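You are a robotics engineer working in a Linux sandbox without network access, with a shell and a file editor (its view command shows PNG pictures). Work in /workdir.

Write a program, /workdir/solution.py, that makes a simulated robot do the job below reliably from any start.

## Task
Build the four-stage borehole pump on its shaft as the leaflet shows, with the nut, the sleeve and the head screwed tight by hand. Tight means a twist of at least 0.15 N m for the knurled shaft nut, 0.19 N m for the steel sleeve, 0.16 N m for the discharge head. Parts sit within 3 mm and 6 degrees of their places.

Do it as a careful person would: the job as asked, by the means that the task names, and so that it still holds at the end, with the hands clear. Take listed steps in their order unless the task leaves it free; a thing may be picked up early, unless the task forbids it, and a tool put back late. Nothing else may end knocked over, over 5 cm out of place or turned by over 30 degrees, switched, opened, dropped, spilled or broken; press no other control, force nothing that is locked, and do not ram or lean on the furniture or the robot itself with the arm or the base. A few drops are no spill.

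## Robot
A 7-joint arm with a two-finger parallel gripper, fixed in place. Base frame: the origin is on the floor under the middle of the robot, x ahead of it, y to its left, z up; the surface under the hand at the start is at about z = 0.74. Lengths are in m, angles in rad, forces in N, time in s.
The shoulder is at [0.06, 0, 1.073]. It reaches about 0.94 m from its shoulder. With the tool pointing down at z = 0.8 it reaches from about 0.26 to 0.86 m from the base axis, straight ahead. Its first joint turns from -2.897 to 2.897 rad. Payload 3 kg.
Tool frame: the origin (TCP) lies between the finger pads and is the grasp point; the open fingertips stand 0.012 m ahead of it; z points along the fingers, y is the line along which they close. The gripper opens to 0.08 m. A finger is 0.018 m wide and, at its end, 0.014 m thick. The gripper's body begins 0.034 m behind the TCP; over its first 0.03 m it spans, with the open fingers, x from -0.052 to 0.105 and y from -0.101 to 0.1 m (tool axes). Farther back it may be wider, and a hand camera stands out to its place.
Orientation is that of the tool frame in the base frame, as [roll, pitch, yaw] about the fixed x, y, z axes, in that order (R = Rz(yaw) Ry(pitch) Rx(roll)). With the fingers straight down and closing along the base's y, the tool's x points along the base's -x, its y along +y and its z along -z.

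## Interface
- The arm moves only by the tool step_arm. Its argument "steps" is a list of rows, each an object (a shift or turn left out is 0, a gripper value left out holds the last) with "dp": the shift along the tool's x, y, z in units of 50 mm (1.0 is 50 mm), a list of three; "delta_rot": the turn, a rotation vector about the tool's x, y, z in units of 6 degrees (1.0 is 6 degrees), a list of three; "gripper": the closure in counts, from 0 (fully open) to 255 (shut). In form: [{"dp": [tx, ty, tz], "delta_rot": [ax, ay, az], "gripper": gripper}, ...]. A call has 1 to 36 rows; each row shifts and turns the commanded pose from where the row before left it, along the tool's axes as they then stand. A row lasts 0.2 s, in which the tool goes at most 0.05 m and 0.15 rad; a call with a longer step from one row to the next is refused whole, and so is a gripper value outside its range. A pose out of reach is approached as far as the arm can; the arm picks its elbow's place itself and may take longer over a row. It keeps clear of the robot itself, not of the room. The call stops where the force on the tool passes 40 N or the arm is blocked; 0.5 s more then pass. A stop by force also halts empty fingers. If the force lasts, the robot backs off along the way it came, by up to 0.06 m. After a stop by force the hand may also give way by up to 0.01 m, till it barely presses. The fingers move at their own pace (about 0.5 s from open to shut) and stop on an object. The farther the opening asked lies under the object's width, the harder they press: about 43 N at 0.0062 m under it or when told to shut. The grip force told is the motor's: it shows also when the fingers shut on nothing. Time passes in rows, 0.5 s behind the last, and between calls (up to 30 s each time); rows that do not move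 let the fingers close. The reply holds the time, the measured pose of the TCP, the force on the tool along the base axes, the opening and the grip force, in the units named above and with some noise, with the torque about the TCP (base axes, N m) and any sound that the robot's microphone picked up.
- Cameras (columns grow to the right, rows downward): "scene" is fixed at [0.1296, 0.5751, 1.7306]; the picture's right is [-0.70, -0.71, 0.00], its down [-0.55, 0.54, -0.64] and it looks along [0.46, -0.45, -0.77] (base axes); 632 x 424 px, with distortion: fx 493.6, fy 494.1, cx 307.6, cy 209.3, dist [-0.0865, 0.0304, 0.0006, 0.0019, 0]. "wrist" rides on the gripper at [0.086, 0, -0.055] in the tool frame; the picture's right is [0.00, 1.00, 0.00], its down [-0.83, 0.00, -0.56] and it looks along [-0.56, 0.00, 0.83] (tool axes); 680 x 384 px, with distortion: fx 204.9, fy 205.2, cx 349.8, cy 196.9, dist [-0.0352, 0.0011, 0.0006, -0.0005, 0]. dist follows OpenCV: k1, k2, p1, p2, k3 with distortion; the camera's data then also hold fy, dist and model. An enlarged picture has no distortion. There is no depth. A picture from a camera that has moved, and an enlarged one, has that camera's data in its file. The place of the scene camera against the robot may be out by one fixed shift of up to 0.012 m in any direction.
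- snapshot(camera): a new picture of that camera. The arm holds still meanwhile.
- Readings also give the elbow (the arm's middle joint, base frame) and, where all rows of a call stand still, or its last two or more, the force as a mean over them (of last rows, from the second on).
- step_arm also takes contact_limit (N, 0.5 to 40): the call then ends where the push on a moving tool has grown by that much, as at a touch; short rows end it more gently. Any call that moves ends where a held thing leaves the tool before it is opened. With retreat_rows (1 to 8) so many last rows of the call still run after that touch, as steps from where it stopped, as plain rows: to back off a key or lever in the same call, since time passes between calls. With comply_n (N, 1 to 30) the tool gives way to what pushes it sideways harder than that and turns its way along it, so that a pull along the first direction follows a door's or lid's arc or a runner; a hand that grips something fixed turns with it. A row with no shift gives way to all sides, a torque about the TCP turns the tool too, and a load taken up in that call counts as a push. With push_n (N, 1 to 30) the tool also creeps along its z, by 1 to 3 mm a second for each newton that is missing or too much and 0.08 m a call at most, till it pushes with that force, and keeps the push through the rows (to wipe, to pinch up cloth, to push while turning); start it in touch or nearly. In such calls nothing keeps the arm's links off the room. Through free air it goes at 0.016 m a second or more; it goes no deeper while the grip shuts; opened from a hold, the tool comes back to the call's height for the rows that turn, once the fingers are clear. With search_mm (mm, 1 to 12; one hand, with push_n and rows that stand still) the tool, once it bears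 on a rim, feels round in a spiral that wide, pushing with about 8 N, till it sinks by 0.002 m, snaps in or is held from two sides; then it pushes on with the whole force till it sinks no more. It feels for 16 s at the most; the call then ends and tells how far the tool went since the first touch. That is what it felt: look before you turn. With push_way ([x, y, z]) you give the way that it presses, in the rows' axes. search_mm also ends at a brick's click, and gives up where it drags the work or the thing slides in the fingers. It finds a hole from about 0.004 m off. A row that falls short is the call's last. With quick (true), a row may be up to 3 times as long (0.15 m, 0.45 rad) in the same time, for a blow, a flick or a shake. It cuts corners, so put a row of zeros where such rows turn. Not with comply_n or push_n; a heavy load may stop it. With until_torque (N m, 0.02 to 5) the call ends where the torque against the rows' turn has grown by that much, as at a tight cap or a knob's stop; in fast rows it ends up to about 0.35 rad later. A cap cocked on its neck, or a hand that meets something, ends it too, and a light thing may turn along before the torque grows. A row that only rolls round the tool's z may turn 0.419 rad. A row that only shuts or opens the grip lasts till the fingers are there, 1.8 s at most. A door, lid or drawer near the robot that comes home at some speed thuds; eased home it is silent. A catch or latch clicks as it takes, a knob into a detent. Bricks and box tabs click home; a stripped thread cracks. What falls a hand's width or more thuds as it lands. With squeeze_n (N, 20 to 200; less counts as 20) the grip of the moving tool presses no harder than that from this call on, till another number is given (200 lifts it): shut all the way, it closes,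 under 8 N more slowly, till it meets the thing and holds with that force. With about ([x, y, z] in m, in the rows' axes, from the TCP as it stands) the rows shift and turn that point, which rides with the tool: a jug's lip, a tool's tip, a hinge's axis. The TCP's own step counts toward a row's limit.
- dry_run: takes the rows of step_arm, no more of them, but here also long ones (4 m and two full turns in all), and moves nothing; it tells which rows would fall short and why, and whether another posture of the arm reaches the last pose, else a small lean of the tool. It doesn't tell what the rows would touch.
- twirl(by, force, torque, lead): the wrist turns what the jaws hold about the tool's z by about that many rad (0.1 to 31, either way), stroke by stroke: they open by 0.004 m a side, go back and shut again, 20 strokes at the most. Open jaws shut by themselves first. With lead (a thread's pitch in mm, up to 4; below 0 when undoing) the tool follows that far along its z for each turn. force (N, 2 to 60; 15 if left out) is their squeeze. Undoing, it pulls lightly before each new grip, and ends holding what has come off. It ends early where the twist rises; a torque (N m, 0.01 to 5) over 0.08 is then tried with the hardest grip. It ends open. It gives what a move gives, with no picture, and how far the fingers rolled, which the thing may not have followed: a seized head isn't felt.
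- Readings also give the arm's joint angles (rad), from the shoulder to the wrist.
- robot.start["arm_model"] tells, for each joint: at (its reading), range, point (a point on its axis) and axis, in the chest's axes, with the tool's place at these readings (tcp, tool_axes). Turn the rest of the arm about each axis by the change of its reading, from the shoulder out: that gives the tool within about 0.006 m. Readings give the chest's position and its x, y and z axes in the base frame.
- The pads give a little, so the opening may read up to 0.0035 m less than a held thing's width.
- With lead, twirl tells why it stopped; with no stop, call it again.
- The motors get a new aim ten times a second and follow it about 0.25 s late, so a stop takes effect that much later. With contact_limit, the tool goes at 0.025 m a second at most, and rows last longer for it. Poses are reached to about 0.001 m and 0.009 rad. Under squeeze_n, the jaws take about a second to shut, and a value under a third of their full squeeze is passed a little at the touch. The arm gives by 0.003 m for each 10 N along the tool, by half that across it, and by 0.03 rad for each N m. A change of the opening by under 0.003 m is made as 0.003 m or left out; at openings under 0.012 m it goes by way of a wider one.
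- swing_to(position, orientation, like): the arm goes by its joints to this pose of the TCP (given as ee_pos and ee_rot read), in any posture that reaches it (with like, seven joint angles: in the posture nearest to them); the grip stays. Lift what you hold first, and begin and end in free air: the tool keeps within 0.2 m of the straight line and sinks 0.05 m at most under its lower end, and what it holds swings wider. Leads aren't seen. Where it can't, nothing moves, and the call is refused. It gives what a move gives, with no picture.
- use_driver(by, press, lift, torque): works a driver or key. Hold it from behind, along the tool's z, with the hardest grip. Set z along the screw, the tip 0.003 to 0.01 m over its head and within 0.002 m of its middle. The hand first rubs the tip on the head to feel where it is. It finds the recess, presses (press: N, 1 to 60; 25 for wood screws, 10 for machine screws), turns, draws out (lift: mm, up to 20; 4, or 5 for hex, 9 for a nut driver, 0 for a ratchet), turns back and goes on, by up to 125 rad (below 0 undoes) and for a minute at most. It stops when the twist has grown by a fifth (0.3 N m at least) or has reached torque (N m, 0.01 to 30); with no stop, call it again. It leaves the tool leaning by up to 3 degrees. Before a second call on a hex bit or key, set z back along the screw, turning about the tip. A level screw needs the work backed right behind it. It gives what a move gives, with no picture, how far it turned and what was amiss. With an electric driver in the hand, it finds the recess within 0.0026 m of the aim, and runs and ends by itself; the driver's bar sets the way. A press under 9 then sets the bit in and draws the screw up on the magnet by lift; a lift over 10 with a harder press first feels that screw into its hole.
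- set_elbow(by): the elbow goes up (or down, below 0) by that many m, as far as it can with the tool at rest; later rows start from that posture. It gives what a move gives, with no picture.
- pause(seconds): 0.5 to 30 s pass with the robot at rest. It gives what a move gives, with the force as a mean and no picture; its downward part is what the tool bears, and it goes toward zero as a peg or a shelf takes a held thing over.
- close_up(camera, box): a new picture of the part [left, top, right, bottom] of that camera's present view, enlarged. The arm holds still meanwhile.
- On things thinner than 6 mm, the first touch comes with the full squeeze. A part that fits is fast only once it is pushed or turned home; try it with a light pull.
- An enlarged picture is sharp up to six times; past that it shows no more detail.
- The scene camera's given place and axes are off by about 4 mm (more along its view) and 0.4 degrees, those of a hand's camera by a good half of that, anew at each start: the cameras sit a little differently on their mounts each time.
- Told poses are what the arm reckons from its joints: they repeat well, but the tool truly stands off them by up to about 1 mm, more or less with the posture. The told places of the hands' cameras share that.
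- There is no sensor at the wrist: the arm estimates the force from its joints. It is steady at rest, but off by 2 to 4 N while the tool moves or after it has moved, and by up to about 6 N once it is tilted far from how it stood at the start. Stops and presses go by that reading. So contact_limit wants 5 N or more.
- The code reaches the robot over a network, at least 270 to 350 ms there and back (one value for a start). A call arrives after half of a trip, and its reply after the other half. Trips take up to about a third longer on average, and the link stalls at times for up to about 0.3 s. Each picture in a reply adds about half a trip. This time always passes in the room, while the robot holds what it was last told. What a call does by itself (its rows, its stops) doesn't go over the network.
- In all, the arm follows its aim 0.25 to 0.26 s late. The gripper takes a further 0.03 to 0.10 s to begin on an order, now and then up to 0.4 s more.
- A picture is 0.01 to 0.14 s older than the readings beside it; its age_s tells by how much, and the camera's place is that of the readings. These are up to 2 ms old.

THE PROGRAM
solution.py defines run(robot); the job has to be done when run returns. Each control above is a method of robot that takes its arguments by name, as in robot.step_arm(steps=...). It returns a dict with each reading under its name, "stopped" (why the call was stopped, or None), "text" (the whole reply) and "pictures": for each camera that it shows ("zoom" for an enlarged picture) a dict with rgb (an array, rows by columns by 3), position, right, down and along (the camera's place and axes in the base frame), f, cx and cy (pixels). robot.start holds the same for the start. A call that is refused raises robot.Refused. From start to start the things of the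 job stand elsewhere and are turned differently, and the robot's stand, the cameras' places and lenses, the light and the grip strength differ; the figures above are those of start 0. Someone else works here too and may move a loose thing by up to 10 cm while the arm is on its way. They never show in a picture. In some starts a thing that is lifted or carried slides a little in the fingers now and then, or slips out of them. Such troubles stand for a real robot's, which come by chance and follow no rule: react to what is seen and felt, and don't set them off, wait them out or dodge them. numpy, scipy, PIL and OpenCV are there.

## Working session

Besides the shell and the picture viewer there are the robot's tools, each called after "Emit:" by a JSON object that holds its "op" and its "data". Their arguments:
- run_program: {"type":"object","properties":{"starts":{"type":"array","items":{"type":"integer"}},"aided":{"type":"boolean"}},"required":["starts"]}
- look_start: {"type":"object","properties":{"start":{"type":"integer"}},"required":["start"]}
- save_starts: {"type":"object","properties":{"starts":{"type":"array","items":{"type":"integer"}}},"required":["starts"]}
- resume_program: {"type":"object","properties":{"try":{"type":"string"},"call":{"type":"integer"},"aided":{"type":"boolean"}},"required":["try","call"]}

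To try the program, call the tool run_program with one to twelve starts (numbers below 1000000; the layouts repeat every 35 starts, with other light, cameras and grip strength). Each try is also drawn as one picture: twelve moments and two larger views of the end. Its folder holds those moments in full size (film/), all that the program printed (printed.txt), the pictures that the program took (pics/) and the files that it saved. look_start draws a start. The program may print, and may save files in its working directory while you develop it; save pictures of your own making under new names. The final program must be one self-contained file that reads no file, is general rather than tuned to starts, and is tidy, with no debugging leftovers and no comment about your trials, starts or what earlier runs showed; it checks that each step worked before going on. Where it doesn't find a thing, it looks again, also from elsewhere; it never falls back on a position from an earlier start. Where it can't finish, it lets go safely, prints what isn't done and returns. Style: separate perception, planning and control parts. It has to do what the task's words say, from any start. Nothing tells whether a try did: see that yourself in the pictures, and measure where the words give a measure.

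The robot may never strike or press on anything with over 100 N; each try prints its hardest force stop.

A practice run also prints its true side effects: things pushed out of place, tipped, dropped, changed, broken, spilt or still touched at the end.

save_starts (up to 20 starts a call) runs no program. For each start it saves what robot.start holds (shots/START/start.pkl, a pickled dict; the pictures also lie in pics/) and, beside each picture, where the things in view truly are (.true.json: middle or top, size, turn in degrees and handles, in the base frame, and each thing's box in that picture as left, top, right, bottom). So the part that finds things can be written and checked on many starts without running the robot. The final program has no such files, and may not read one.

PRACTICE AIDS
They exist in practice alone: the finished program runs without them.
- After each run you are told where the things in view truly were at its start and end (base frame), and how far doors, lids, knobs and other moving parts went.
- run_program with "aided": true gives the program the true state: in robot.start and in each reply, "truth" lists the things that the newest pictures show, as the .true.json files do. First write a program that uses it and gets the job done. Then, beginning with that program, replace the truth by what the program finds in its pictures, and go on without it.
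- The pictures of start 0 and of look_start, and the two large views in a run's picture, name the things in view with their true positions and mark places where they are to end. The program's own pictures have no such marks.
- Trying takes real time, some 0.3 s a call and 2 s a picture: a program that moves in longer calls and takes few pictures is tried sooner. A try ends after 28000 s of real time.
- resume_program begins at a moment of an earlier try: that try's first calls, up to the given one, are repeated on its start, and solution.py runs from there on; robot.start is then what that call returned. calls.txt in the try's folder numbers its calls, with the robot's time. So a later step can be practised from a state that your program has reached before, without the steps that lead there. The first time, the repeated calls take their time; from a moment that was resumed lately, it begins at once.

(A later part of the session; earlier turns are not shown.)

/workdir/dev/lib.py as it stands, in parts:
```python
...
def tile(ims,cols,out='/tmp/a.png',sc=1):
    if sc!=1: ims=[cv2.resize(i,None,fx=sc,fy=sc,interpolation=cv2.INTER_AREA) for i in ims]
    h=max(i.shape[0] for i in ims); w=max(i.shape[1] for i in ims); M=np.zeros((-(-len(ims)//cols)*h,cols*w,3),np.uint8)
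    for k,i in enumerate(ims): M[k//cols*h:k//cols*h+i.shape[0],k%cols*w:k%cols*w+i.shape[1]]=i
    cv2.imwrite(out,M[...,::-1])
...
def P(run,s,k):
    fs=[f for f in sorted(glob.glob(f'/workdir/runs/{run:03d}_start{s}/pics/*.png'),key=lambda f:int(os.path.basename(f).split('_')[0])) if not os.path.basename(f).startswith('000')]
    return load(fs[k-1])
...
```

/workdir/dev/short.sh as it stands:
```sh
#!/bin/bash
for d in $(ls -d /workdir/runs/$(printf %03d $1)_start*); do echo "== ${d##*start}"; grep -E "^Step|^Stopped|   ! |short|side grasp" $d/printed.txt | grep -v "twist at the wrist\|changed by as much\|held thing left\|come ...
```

```bash
cd /workdir; dev/short.sh 71; echo; awk '/STEP 13/{f=1} f' runs/071_start62/printed.txt | grep -v "settle\|feel\|grip\|twirl\|on pump" | cut -c1-220 | head -50
```

```text
== 55
Step 1: the stage impeller slipped in the fingers.
Step 7: the stage impeller is no longer where it was.
Step 13: no thread is found; the steel sleeve has to be turned over.
[612 1437 p127]    ! the force on the tool passed its limit at 40 N (the readings are from  None [ 0.6046 -0.0512  0.921 ] [-1.6 -1.  -1.5] 0.0565 
== 56
== 57
Step 11: the valve seat is not in its place.
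Step 14: the discharge head is no longer where it was.
Step 13: no thread is found; the steel sleeve has to be turned over.
Step 13: the steel sleeve slipped in the fingers.
[526 1252 p115]    ! stopped in row 1: the force on the tool passed its limit at 65 N (the  None [ 0.4439 -0.1117  0.7688] [-0.1  2.   0.3] 0.0686 
Step 13: no thread is found; the steel sleeve has to be turned over.
== 58
Step 13: no thread is found; the steel sleeve has to be turned over.
== 59
Step 8: the diffuser bowl is no longer where it was.
Step 13: no thread is found; the steel sleeve has to be turned over.
== 60
Step 13: no thread is found; the steel sleeve has to be turned over.
[564 1272 p108]    ! stopped in row 4: the force on the tool passed its limit at 40 N (the  None [0.3835 0.4409 0.7676] [ 1.  -1.3 -1.7] 0.0553 
== 61
Step 10: the shaft nut slipped in the fingers.
Step 13: no thread is found; the steel sleeve has to be turned over.
== 62
Step 6: the diffuser bowl is no longer where it was.
Step 8: the diffuser bowl slipped in the fingers.
Step 12: the check valve slipped in the fingers.
Step 13: no thread is found; the steel sleeve has to be turned over.
Step 13: the steel sleeve slipped in the fingers.
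[549 1281 p117]    !  thud [0.6694 0.3014 1.0615] [ 1.  -0.6  0.3] 0.0798 
== 63
Step 1: the stage impeller is no longer where it was.
Step 13: no thread is found; the steel sleeve has to be turned over.
== 64
Step 7: the stage impeller is no longer where it was.
== 90
Step 1: the stage impeller is no longer where it was.
Step 13: no thread is found; the steel sleeve has to be turned over.
== 93
Step 10: the shaft nut slipped in the fingers.
Step 14: the discharge head slipped in the fingers.
Step 13: no thread is found; the steel sleeve has to be turned over.

[475 1049 p107] STEP 13 discharge head [-0.126, 0.112, 0.035, 2.189, -0.007, 0.843, -0.354]
[478 1053 p108]   look discharge head [ 0.8012 -0.165   0.7592] [2.44 1.16] 0 [0.97, 0.97, 0.52]
[479 1053 p108]   grasp [-0.219   0.7593  0.776   0.     -0.      0.5885] True 0.061 0.0
[482 1061 p109]   hover [-0.3499 -0.3878] 0.95
[487 1072 p110]   in hand [-0.3576  0.6608  0.4915] [ 0.0204 -0.1592  0.0198] 0.94
[499 1087 p110]   foot at 179.11
Step 13: no thread is found; the steel sleeve has to be turned over.
[502 1090 p111] STEP 12 steel sleeve [-0.171, 0.07, 0.08, 2.155, -0.005, 0.92, -0.621]
[511 1104 p112]   set down [ 0.328   0.4452  0.7759  0.0008 -0.0013  0.5232] 0
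[514 1110 p113]   in hand [0.432  0.8035 0.1678] [ 0.0363  0.1341 -0.2078] 0.97
[515 1113 p113]    ! stopped in row 4: the force on the tool changed by as much as was aske None [0.4801 0.1434 0.7755] [ 1.4 -0.1 -1.5] 0.0421 
[517 1117 p113] STEP 12 steel sleeve [0.063, 0.204, 0.241, 2.58, -0.14, 0.367, -0.421]
[546 1273 p117]   set down [-0.51  0.54  0.88 -0.01 -0.    2.1 ] 180
[547 1276 p117]    ! stopped in row 8: the held thing left the tool; the commanded pose is  thud, thud [ 0.5835 -0.1557  1.0185] [1.3 0.2 2. ] 0.0 
Step 13: the steel sleeve slipped in the fingers.
[547 1276 p117] STEP 12 steel sleeve [-0.337, 0.051, 0.051, 2.147, -0.007, 0.941, -1.957]
[549 1281 p117]    !  thud [0.6694 0.3014 1.0615] [ 1.  -0.6  0.3] 0.0798 
[560 1299 p123] survey [('head', 0.477, 0.141)]
[565 1306 p125] STEP 12 steel sleeve [-0.049, 0.113, -0.042, 2.185, 0.01, 0.845, -0.005]
[572 1318 p127]    probe 0.0336 0.0336 0.0
[590 1347 p135] survey [('head', 0.48, 0.143)]
[602 1371 p141] survey [('head', 0.478, 0.141)]
[614 1395 p147] survey [('head', 0.479, 0.143)]
              ~~~~~~~^^^^^^^^^^^^^^^
  File "solution.py", line 1721, in survey
    self.look_from(tool_pose(away + turn + shift, radius - inward * (radius < 0.5), 1.06))
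    ~~~~~~~~~~~~~~^^^^^^^^^^^^^^^^^^^^^^^^^^^^^^^^^^^^^^^^^^^^^^^^^^^^^^^^^^^^^^^^^^^^^^^^
  File "solution.py", line 1660, in look_from
    self.go(viewpoint, opening=0.08)
    ~~~~~~~^^^^^^^^^^^^^^^^^^^^^^^^^
  File "solution.py", line 1652, in go
    arm.move(way[-1], pace, opening, via=way[1:-1])
    ~~~~~~~~^^^^^^^^^^^^^^^^^^^^^^^^^^^^^^^^^^^^^^^
  File "solution.py", line 1456, in move
    self._follow(goal, pace, opening, via)
    ~~~~~~~~~~~~^^^^^^^^^^^^^^^^^^^^^^^^^^
  File "solution.py", line 1446, in _follow
    self._read(self._ask("step_arm", steps=rows[first:first + ROWS_PER_CALL], **options))
               ~~~~~~~~~^^^^^^^^^^^^^^^^^^^^^^^^^^^^^^^^^^^^^^^^^^^^^^^^^^^^^^^^^^^^^^^^
  File "solution.py", line 1412, in _ask
    return getattr(self.robot, control)(**arguments)
           ~~~~~~~~~~~~~~~~~~~~~~~~~~~~^^^^^^^^^^^^^
  File "solution.py", line 2188, in f
    if GUARD[1] > 4 + GUARD[0]: raise RuntimeError("guard")
                                ^^^^^^^^^^^^^^^^^^^^^^^^^^^
RuntimeError: guard

END [615, 1394.7, 147]                                                                                                                                                                                                      
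```

View /workdir/runs/071_start62/film.png

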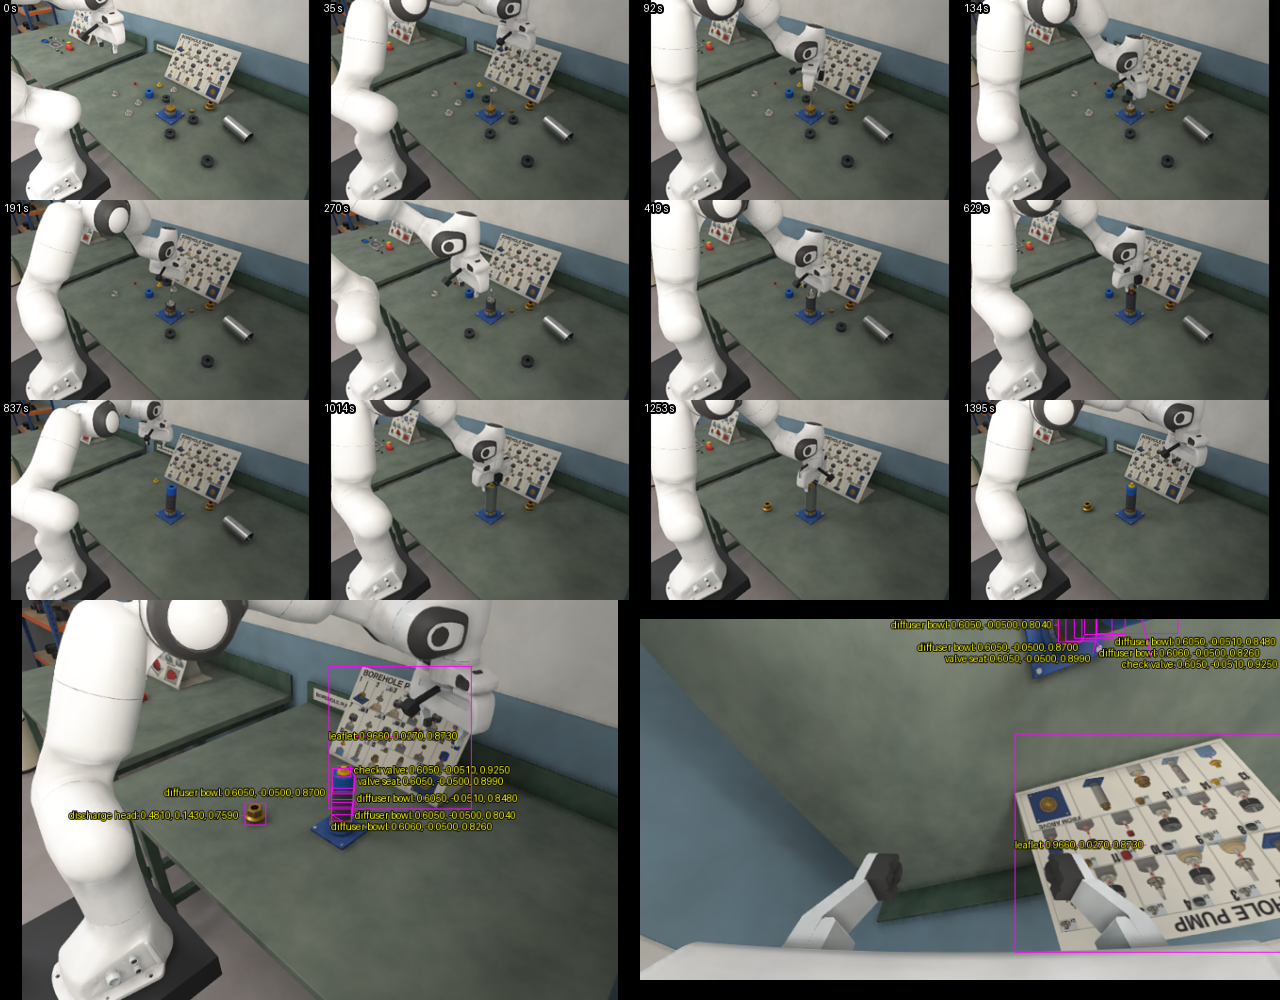

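```bash
cd /workdir; for s in 58 59 63; do echo == $s; grep -n "look steel\|no thread\|set down\|grasp .*0.074" runs/071_start$s/printed.txt | cut -c1-140; done; python3 - <<'E'
exec(open('/workdir/dev/lib.py').read())
ims=[]
for s in (58,59,63):
    L=open(f'runs/071_start{s}/printed.txt').read().splitlines()
    ks=[]
    for i,l in enumerate(L):
        if re.search(r'grasp .* True 0.074',l):
            for m in L[i:i+4]:
                if 'hover' in m: ks.append(int(re.search(r'p(\d+)\]',m)[1]))
    print(s,ks)
    ims+= [P(71,s,ks[0])['rgb'],P(71,s,ks[-1])['rgb']]
tile(ims,2)
E
```

```text
== 58
160:[270 614 p63]   set down [ 0.5643  0.545   0.7753 -0.129  -0.2234 -0.5235] 0
194:[322 703 p73]   look steel sleeve [ 0.4281 -0.2009  0.768 ] [0.19 4.24] 90 [0.8, 0.2, 0.8]
195:[323 703 p73]   grasp [-0.4198  0.4062  0.768  -0.0823 -0.029  -1.2315] False 0.074 3.5
200:[330 719 p74]   set down [-0.48  0.44  0.85  1.48  0.   -1.57] 0
203:[340 740 p76]   look steel sleeve [ 0.4543 -0.2057  0.8105] [-0.2933 -0.3721] 0 [0.84, 0.84]
204:[341 740 p76]   grasp [-0.4808  0.4448  0.876  -0.      0.     -1.2216] True 0.074 0.0
237:[388 898 p84]   set down [-0.3257  0.545   0.7766 -0.1295 -0.2243 -0.5237] 0
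253:Step 13: no thread is found; the steel sleeve has to be turned over.
261:[433 967 p90]   set down [-0.3245  0.4447  0.7762 -0.0014 -0.0008 -1.0485] 0
281:[464 1134 p94]   set down [ 0.511   0.5443  0.8764  0.0038 -0.0022  1.0482] 180
292:[489 1181 p100]   look steel sleeve [0.5357 0.2667 0.8105] [ 0.4527 -0.2179] 180 [0.91, 0.91]
293:[490 1181 p100]   grasp [ 0.51  0.55  0.85 -1.48 -0.04  1.6 ] False 0.074 8.8
298:[497 1197 p101]   set down [0.45 0.55 0.77 0.09 0.01 1.64] 90
301:[507 1216 p103]   look steel sleeve [0.5329 0.2672 0.768 ] [-2.18 -0.93] 90 [0.73, 0.23, 0.73]
302:[508 1216 p103]   grasp [ 0.62  0.55  0.77 -0.52  0.05  1.47] False 0.074 3.7
307:[515 1229 p104]   set down [0.51 0.55 0.87 0.91 0.53 2.1 ] 0
311:[528 1255 p106]   look steel sleeve [0.5333 0.2673 0.8105] [ 0.0532 -1.0365] 0 [0.88, 0.88]
312:[529 1255 p106]   grasp [0.51 0.54 0.88 0.   0.   2.16] True 0.074 0.0
== 59
17:[40 78 p20]   set down [ 1.0882  0.47    0.7649  0.001   0.0017 -0.5235] 0
31:[58 126 p23]   set down [ 1.36  0.57  0.76 -0.76 -0.43  2.08] 0
138:[232 444 p54]   set down [ 0.3557  0.5196  0.7623 -0.1776 -0.3074 -0.5241] 0
210:[348 780 p76]   set down [ 1.2978  0.5698  0.7751 -0.0435 -0.0753 -0.5237] 0
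239:[395 862 p86]   look steel sleeve [0.6921 0.2423 0.768 ] [-0.78 -1.8 ] 90 [0.75, 0.27, 0.75]
240:[396 862 p86]   grasp [ 0.32  0.69  0.77 -0.   -0.    1.97] False 0.074 3.6
245:[403 879 p87]   set down [ 0.36  0.54  0.85 -1.36 -0.78  2.09] 0
249:[416 907 p89]   look steel sleeve [0.572  0.1888 0.8105] [-0.3978  0.3225] 0 [0.88, 0.88]
250:[417 907 p89]   grasp [ 0.35  0.55  0.88  0.   -0.    2.  ] True 0.074 0.0
282:Step 13: no thread is found; the steel sleeve has to be turned over.
290:[471 1079 p99]   set down [ 1.0881  0.4948  0.7767 -0.0034  0.0058  0.5238] 0
309:[501 1244 p103]   set down [ 0.46  0.49  0.88 -0.   -0.    2.09] 180
319:[523 1282 p109]   look steel sleeve [0.5036 0.2182 0.8105] [ 0.0985 -0.5986] 180 [0.88, 0.87]
320:[524 1282 p109]   grasp [ 0.46  0.49  0.85 -1.26 -0.78  2.13] False 0.074 8.7
325:[531 1298 p110]   set down [0.39 0.5  0.77 0.09 0.01 1.64] 90
329:[544 1326 p112]   look steel sleeve [0.5071 0.2205 0.768 ] [4.55 1.4 ] 90 [0.73, 0.29, 0.73]
330:[545 1326 p112]   grasp [ 0.57  0.5   0.77 -0.52  0.06  1.47] False 0.074 3.7
335:[552 1340 p113]   set down [0.46 0.49 0.87 1.05 0.   1.57] 0
338:[562 1360 p115]   look steel sleeve [0.5023 0.2189 0.8105] [ 0.485  -0.8404] 0 [0.85, 0.85]
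339:[563 1360 p115]   grasp [ 0.46  0.49  0.88  0.   -0.    1.63] True 0.074 0.0
== 63
110:[201 367 p52]   set down [ 0.2447  0.4948  0.7621 -0.2591 -0.4486 -0.5237] 0
201:[364 813 p78]   look steel sleeve [0.7433 0.0795 0.768 ] [-1.34  0.37] 90 [0.69, 0.28, 0.69]
202:[365 813 p78]   grasp [ 0.1048  0.6532  0.768   0.0187 -0.0852  0.2158] False 0.074 3.3
207:[372 826 p79]   set down [ 0.14  0.54  0.85 -1.29 -0.74  2.09] 0
209:[377 837 p80]   set down [ 0.14  0.54  0.84 -1.29 -0.74  2.09] 0
214:[388 858 p82]   look steel sleeve [0.5986 0.0774 0.8105] [-1.93  2.31] 0 [0.85, 0.86]
215:[389 858 p82]   grasp [0.14 0.54 0.88 0.   0.   1.95] True 0.074 0.0
244:[423 984 p89]   set down [ 0.1917  0.5454  0.7764  0.0889  0.1542 -0.5231] 0
259:Step 13: no thread is found; the steel sleeve has to be turned over.
267:[460 1044 p95]   set down [ 0.9775  0.5201  0.7761 -0.0017 -0.0029 -0.5235] 0
286:[494 1209 p99]   set down [0.24 0.49 0.88 0.   0.   1.57] 180
296:[516 1246 p105]   look steel sleeve [0.5407 0.12   0.8105] [-0.2138 -0.4413] 180 [0.82, 0.81]
297:[517 1246 p105]   grasp [ 0.24  0.5   0.85 -1.52 -0.38  1.81] False 0.074 8.7
302:[524 1262 p106]   set down [ 0.17  0.5   0.77 -0.   -0.    1.64] 90
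306:[537 1287 p108]   look steel sleeve [0.5445 0.1221 0.768 ] [3.31 0.25] 90 [0.68, 0.31, 0.68]
307:[538 1287 p108]   grasp [ 0.32  0.5   0.77  0.   -0.   -1.65] False 0.074 3.8
312:[545 1305 p109]   set down [ 0.25  0.49  0.85  1.57 -0.   -1.57] 0
316:[555 1326 p111]   look steel sleeve [0.5379 0.1315 0.8105] [-3.11 10.82] 0 [0.83, 0.82]
317:[556 1326 p111]   grasp [ 0.2684  0.4957  0.876  -0.      0.     -1.1329] True 0.074 0.0
58 [77, 107]
59 [90, 116]
63 [83, 112]
```

View /tmp/a.png

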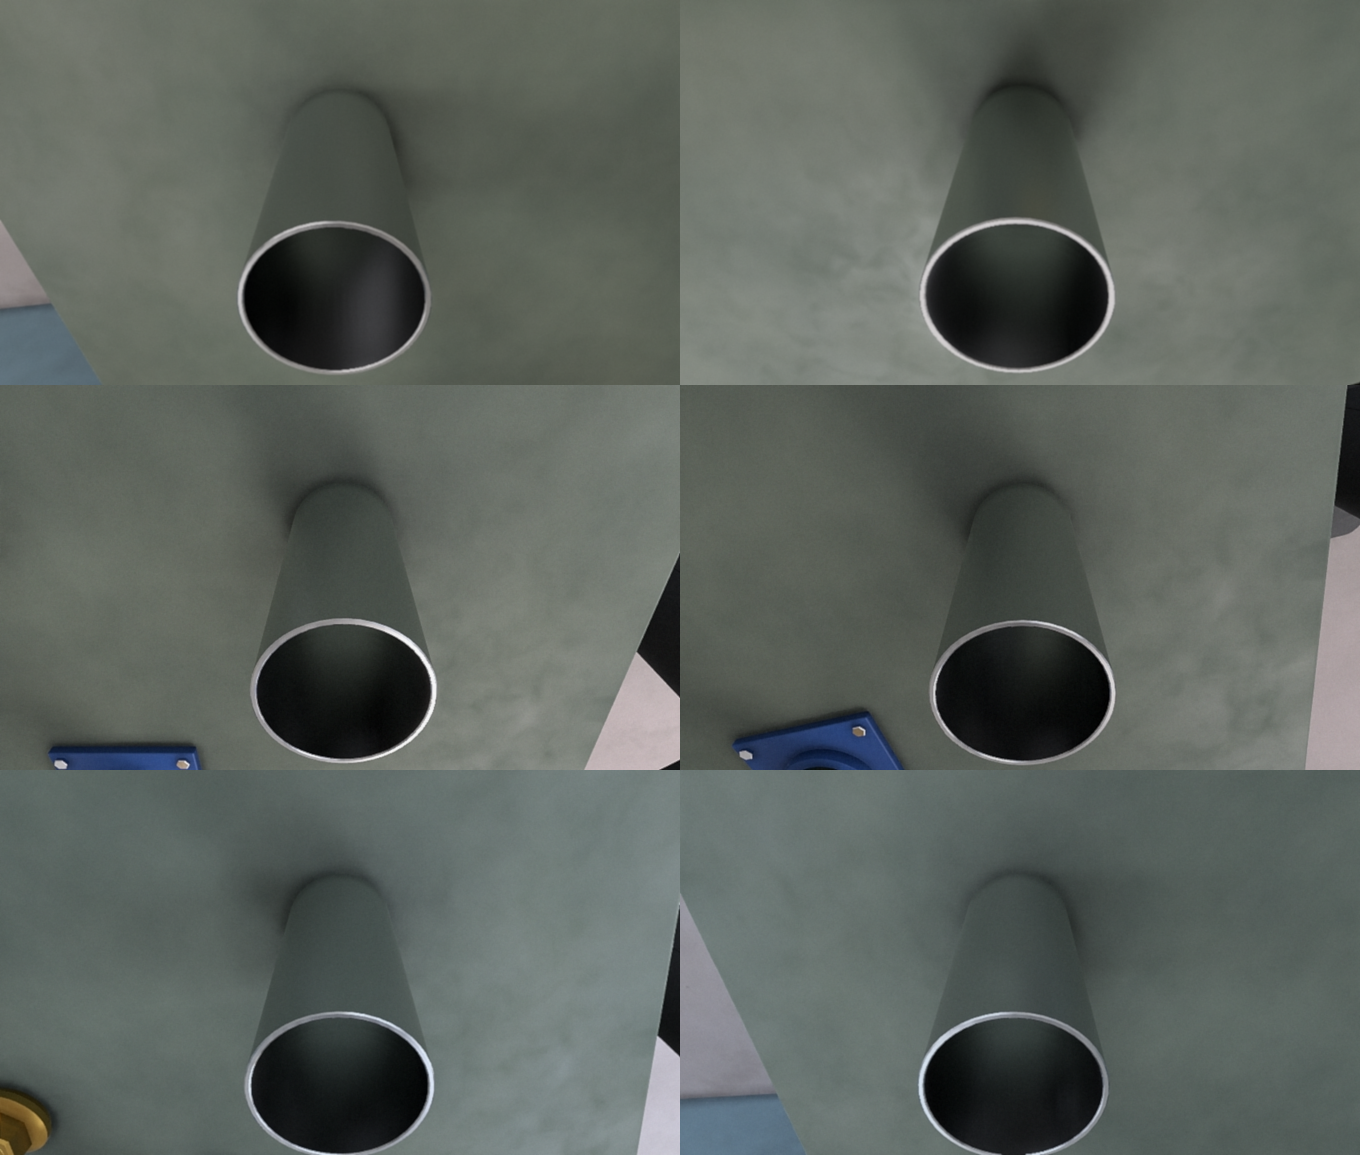

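```bash
cd /workdir && grep -n "65 N" runs/071_start57/printed.txt | head; n=$(grep -n "65 N" runs/071_start57/printed.txt | head -1 | cut -d: -f1); sed -n "$((n-25)),$((n+15))p" runs/071_start57/printed.txt | cut -c1-260; wc -l dev/src/*
```

```text
311:[526 1252 p115]    ! stopped in row 1: the force on the tool passed its limit at 65 N (the  None [ 0.4439 -0.1117  0.7688] [-0.1  2.   0.3] 0.0686 
[477 1159 p101]   on pump [-0.34 -0.17  4.35] 0.16372338212296908 0.99
[479 1163 p101]    feel [-0.9811  0.4217 -0.0516] [0.8 2.2 1.4]
[480 1164 p101]    settle [0.1189 0.1217 0.4484] [ 0.0098 -0.0212 -0.0294]
[481 1167 p101]    grip first 0.0562 24.5
[482 1168 p101]    grip 0.0562 40.6
[483 1171 p101]    feel [ 0.7 -0.4  0. ] [ 1.   1.7 -3.4]
[484 1178 p101]    feel [0.4    0.6    0.6516] [-0.5  2.1 -4.3]
[485 1178 p101]   set down [-0.2   0.47  0.88 -0.   -0.    2.09] 180
[486 1182 p101]    ! stopped in row 14: the held thing left the tool; the commanded pose is thud [ 0.5335 -0.0817  0.9456] [1.3 3.5 0.9] 0.0 
Step 13: the steel sleeve slipped in the fingers.
[486 1182 p101] STEP 12 steel sleeve [-0.37, -0.01, 0.199, 2.443, 0.005, 0.703, -2.084]
[500 1209 p107] survey [('sleeve', 0.476, -0.094), ('head', 0.463, 0.237)]
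[503 1214 p108]   on pump [ 0.65  0.12 -8.39] 0.8914822397870282 0.0
[505 1216 p109]   on pump [ 0.09  0.35 -1.9 ] 0.43236629011246264 0.32
[505 1216 p109] STEP 12 steel sleeve [0.017, 0.274, 0.161, 1.958, -0.061, 0.92, 0.042]
[507 1219 p110]   on pump [ 0.51  0.39 -8.87] 0.7637652460166975 0.0
[509 1221 p111]   on pump [ 0.13 -0.05 -2.05] 0.09123834497135949 0.31
[511 1226 p111]    feel [-0.3811 -0.0783 -0.3   ] [1.  1.6 1.9]
[512 1228 p111]    probe 0.0339 0.0336 0.1
[515 1231 p112]   on pump [ 0.9262  0.2202 -0.4048] 0.2869931950174821 0.77
[517 1233 p113]   on pump [0.148  0.3341 0.5635] 0.05790362973367398 0.93
[520 1239 p114]   look steel sleeve [ 0.4746 -0.0954  0.768 ] [-1.63 -0.96] 90 [0.79, 0.22, 0.79]
[521 1239 p114]   grasp [-0.2843  0.3992  0.768   0.0608 -0.0626  0.7704] False 0.074 3.4
[524 1247 p115]   hover [ 0.659  -0.1827] 0.93
[525 1250 p115]    feel [ 0.2475 -0.1079  0.4   ] [-1.8  1.9  1.2]
[526 1252 p115]    ! stopped in row 1: the force on the tool passed its limit at 65 N (the  None [ 0.4439 -0.1117  0.7688] [-0.1  2.   0.3] 0.0686 
[526 1252 p115]    grip first 0.0686 0.1
[527 1253 p115]    grip 0.0554 40.8
[528 1253 p115]   set down [-0.25  0.42  0.85 -1.48  0.    1.57] 0
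[532 1262 p116]   in hand [ 9.55 -0.83 -0.19] [-0.0003 -0.0996 -0.    ] 0.94
[533 1262 p116]   set down [-0.25  0.42  0.84 -1.48  0.01  1.57] 0
[535 1265 p117]   in hand [-0.214   0.0032  0.4914] [-0.0012  0.0321 -0.    ] 0.91
[536 1269 p117]    ! stopped in row 4: the force on the tool changed by as much as was aske None [ 0.4661 -0.1024  0.8382] [ 0.5  3.1 -3.1] 0.0554 
[536 1269 p117]    feel [-0.16 -0.2   2.57] [ 0.5  3.1 -3.1]
[541 1278 p118]   look steel sleeve [ 0.4674 -0.1034  0.8105] [0.72 1.48] 0 [0.86, 0.86]
[542 1278 p118]   grasp [-0.25  0.42  0.88  0.    0.    1.4 ] True 0.074 0.0
[544 1280 p119]   hover [ 0.273  -0.1082] 0.89
[545 1284 p119]    feel [ 0.851 -0.255  1.   ] [1.4 2.5 0.9]
[546 1286 p119]    grip first 0.0562 25.4
[547 1288 p119]    grip 0.0562 40.6
[550 1294 p120]   in hand [-0.2315  0.2947  0.0529] [-0.5335 -0.1238  0.0001] 0.99
    93 dev/src/10_head.py
   218 dev/src/20_shapes.py
   141 dev/src/30_fit.py
    18 dev/src/35_hand.py
   294 dev/src/40_survey.py
   182 dev/src/50_measure.py
   431 dev/src/60_plan.py
   188 dev/src/70_arm.py
   606 dev/src/80_job.py
  2171 total
```

```bash
cd /workdir && sed -n '510,535p' runs/071_start57/calls.txt | cut -c1-300
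```

```text
510 1223.6 s step_arm
511 1226.0 s step_arm
512 1228.4 s step_arm
513 1229.6 s step_arm
514 1231.3 s step_arm
515 1231.6 s close_up
516 1233.4 s step_arm
517 1233.8 s close_up
518 1236.1 s step_arm
519 1238.7 s step_arm
520 1239.1 s close_up
521 1241.8 s dry_run
522 1244.3 s step_arm
523 1246.6 s step_arm
524 1246.9 s close_up
525 1250.2 s step_arm
526 1251.6 s step_arm
527 1253.1 s step_arm
528 1253.6 s dry_run
529 1255.5 s step_arm
530 1260.5 s step_arm
531 1262.2 s step_arm
532 1262.5 s close_up
533 1263.9 s dry_run
534 1265.4 s step_arm
535 1265.8 s close_up
```

```bash
cd /workdir && cat dev/src/70_arm.py
```

```text
# ======================================================================================
# Control
# ======================================================================================

ROWS_PER_CALL = 36
GENTLE_SQUEEZE, FULL_SQUEEZE = 30, 200


def rows_through(poses):
    return [{"dp": (s.p / 0.05).tolist(), "delta_rot": (rotvec(s.R) / (6 * DEG)).tolist()}
            for s in steps_between(poses)]


def gripper_counts(opening):
    return int(round(np.clip(255 * (1 - opening / 0.08), 0, 255)))


class Arm:
    """Moves the tool, works the fingers and takes pictures with the wrist camera.
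    `load` is the thing in the fingers, with its pose in the tool's frame."""

    def __init__(self, robot):
        self.robot = robot
        self.mount = np.zeros(6)
        self.load = None
        self._stuck = False
        self._read(robot.start)
        self._lens = self.snapshot()
        self._lens_pose = self.pose

    def _ask(self, control, **arguments):
        try:
            return getattr(self.robot, control)(**arguments)
        except self.robot.Refused as refusal:
            raise Trouble(f"the robot refused a call ({refusal})") from refusal

    def _read(self, reply):
        self.pose = Pose(np.array(reply["ee_pos"]), Rotation.from_euler("xyz", reply["ee_rot"]).as_matrix())
        self.opening, self.squeeze, self.stopped = reply["opening"], reply["finger_force"], reply["stopped"]
        self.joints = np.array(reply["joint angles"])
        self.terms = arm_terms(self.pose)
        self.terms[5] = wrap(self.terms[5] + self.joints[6]) - self.joints[6]
        self.reply = reply; self.force = np.array(reply["force"])  #dbg
        if self.stopped or reply.get("heard"): log("   !", (self.stopped or "")[:70], reply.get("heard"), self.pose.p, self.force, self.opening, self.joints if 'blocked' in (self.stopped or '') else '')  #dbg
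        if self.load and (self.opening < 0.004 or "left the tool" in (self.stopped or "")):
            raise Trouble(f"the {self.load.kind.name} slipped in the fingers")

    @property
    def roll(self):
        return self.terms[5]

    @property
    def easy_roll(self):
        """The roll nearest to the present one that is well within the wrist's range."""
        return np.clip(self.roll, *EASY_ROLLS)

    def _path_through(self, poses, pace):
        corners = np.array([self.terms, *map(arm_terms, poses)])
        corners[:, 5] = np.unwrap(corners[:, 5])
        return path_along(corners, pace)

    def _follow(self, goal, pace=1.0, opening=None, via=(), **options):
        rows = rows_through([self.pose] + self._path_through([*via, goal], pace))
        if opening is not None:
            rows[-min(len(rows), 6)]["gripper"] = gripper_counts(opening)
        for first in range(0, len(rows), ROWS_PER_CALL):
            self._read(self._ask("step_arm", steps=rows[first:first + ROWS_PER_CALL], **options))
            if self.stopped:
                break

    def is_at(self, goal, tolerance=0.006):
        return self.pose.is_near(goal, tolerance, 10 * tolerance)

    def move(self, goal, pace=1.0, opening=None, via=()):
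        """Goes to a pose through free air. When that fails twice running, the hand is turned
        upright where it is, which frees the joints for the next try."""
        self._follow(goal, pace, opening, via)
        if not self.stopped and not self.is_at(goal) and self.is_at(goal, 0.04):
            self._follow(goal, pace)
        was_stuck, self._stuck = self._stuck, bool(self.stopped) or not self.is_at(goal)
        if self._stuck:
            log("   short", self.terms, arm_terms(goal), self.reply["joint angles"])  #dbg
            if was_stuck:
                self.feel(tool_over(self.pose.p, self.pose.p[2] + 0.02, self.easy_roll), limit=8)
            raise Trouble("the arm did not get where it was sent")

    def reaches(self, goals):
        """Whether the joints allow a way through these poses."""
        path = self._path_through(goals, 1.0)
        path = path[::-(len(path) // ROWS_PER_CALL + 1)][::-1]
        reply = self._ask("dry_run", steps=rows_through([self.pose] + path))
        if "would fall short" in reply: log("   dry", arm_terms(goals[-1]), reply["text"][:200])  #dbg
        return "would fall short" not in reply

    def straighten(self):
        """Brings the elbow back where it has wandered to the side; tells whether it had.
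        The upper arm has to lean for that: upright, its first and third joint share one axis."""
        wandered = abs(self.joints[2]) > 0.6
        if wandered:
            bearing, radius, z = self.terms[:3]
            self.move(tool_pose(bearing, 0.45 if radius < 0.56 else 0.68, max(z, 1.08), roll=self.easy_roll))
            try:
                self._read(self._ask("swing_to", position=self.pose.p.tolist(),
                                     orientation=Rotation.from_matrix(self.pose.R).as_euler("xyz").tolist(),
                                     like=[bearing, 0.1, 0, 2.0, 0, 1.0, -self.roll]))
            except Trouble:
                self.raise_elbow()
            log("   swung", self.joints)  #dbg
        return wandered

    def raise_elbow(self):
        self._read(self._ask("set_elbow", by=0.3))
        log("   elbow", self.joints, self.reply["elbow"], self.reply["text"][:100])  #dbg

    def settle(self, goal, tolerance=0.0004):
        """Goes to a pose and corrects the small miss that friction in the joints leaves."""
        for _ in range(5):
            self._follow(goal, pace=0.5)
            if self.stopped or (gap(self.pose.p, goal.p) < tolerance and self.is_at(goal, 0.0012)):
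                break
        log("   settle", (self.pose.p - goal.p) / MM, rotvec(self.pose.R @ goal.R.T) / DEG)  #dbg

    def feel(self, goal, limit=10, pace=0.4):
        """Goes slowly towards a pose and stops at a touch; tells whether it got there."""
        self._follow(goal, pace, contact_limit=limit)
        log("   feel", (self.pose.p - goal.p) / MM, self.force)  #dbg
        return self.is_at(goal, 0.0025)

    def meets_something(self, opening):
        """Closes the fingers gently to this opening; tells whether something stopped them."""
        self._read(self._ask("step_arm", steps=[{"gripper": gripper_counts(opening)}], squeeze_n=GENTLE_SQUEEZE))
        log("   probe", self.opening, opening, self.reply["finger_force"])  #dbg
        return self.squeeze > 8

    def grip(self, thing, width):
        """Shuts the fingers gently on a thing, and then hard on a heavy one; tells whether they
        hold something of this width."""
        self.load = None
        self._read(self._ask("step_arm", steps=[{"gripper": 255}], squeeze_n=GENTLE_SQUEEZE))
        if thing.kind.heavy or self.stopped:
            log("   grip first", self.opening, self.reply["finger_force"])  #dbg
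            squeeze = FULL_SQUEEZE if thing.kind.heavy else GENTLE_SQUEEZE
            self._read(self._ask("step_arm", steps=[{"gripper": 255}] * 2, squeeze_n=squeeze))
        log("   grip", self.opening, self.reply["finger_force"])  #dbg
        if -0.005 < self.opening - width < 0.003 and not self.stopped:
            self.load = between_pads(thing.moved(self.pose.inverse()))
        return self.load is not None

    def still_holds(self):
        """Lets the fingers come to rest, and forgets the load if they are empty."""
        load, self.load = self.load, None
        if load:
            self._read(self._ask("step_arm", steps=[{"gripper": 255}]))
            self.load = load if self.opening > 0.004 else None
        return self.load is not None

    def release(self, margin=0.016):
        self.load = None
        self._read(self._ask("step_arm", steps=[{"gripper": gripper_counts(self.opening + margin)}]))

    def twirl(self, **options):
        """Turns what is between the fingers; tells whether the twist rose to the torque asked."""
        self._read(self._ask("twirl", **options))
        log("   twirl", self.pose.p, self.opening, self.reply.get("fingers rolled"), self.reply.get("strokes"))  #dbg
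        is_tight = "torque" in (self.stopped or "")
        if options["by"] > 0 and self.squeeze > 8:
            self.release()
        return is_tight

    def scene(self):
        return View(self._ask("snapshot", camera="scene")["pictures"]["scene"])

    def snapshot(self):
        picture = self._ask("snapshot", camera="wrist")["pictures"]["wrist"]
        return View(picture, self.mount, hand_screen(self.pose, self.opening))

    def close_up(self, point, radius):
        """An enlarged picture of what lies within `radius` of a point."""
        ball = self.pose.inverse().apply(point) + radius * np.vstack([np.eye(3), -np.eye(3)])
        pixels = self._lens.project(self._lens_pose.apply(ball))
        size = self._lens.size
        extent = size * np.clip((np.ptp(pixels, axis=0) / size).max(), 1 / 6, 1)
        corner = np.clip(pixels.mean(axis=0) - extent / 2, 0, size - extent)
        box = [int(v) for v in (*corner, *(corner + extent))]
        picture = self._ask("close_up", camera="wrist", box=box)["pictures"]["zoom"]
        return View(picture, self.mount, hand_screen(self.pose, self.opening))
```

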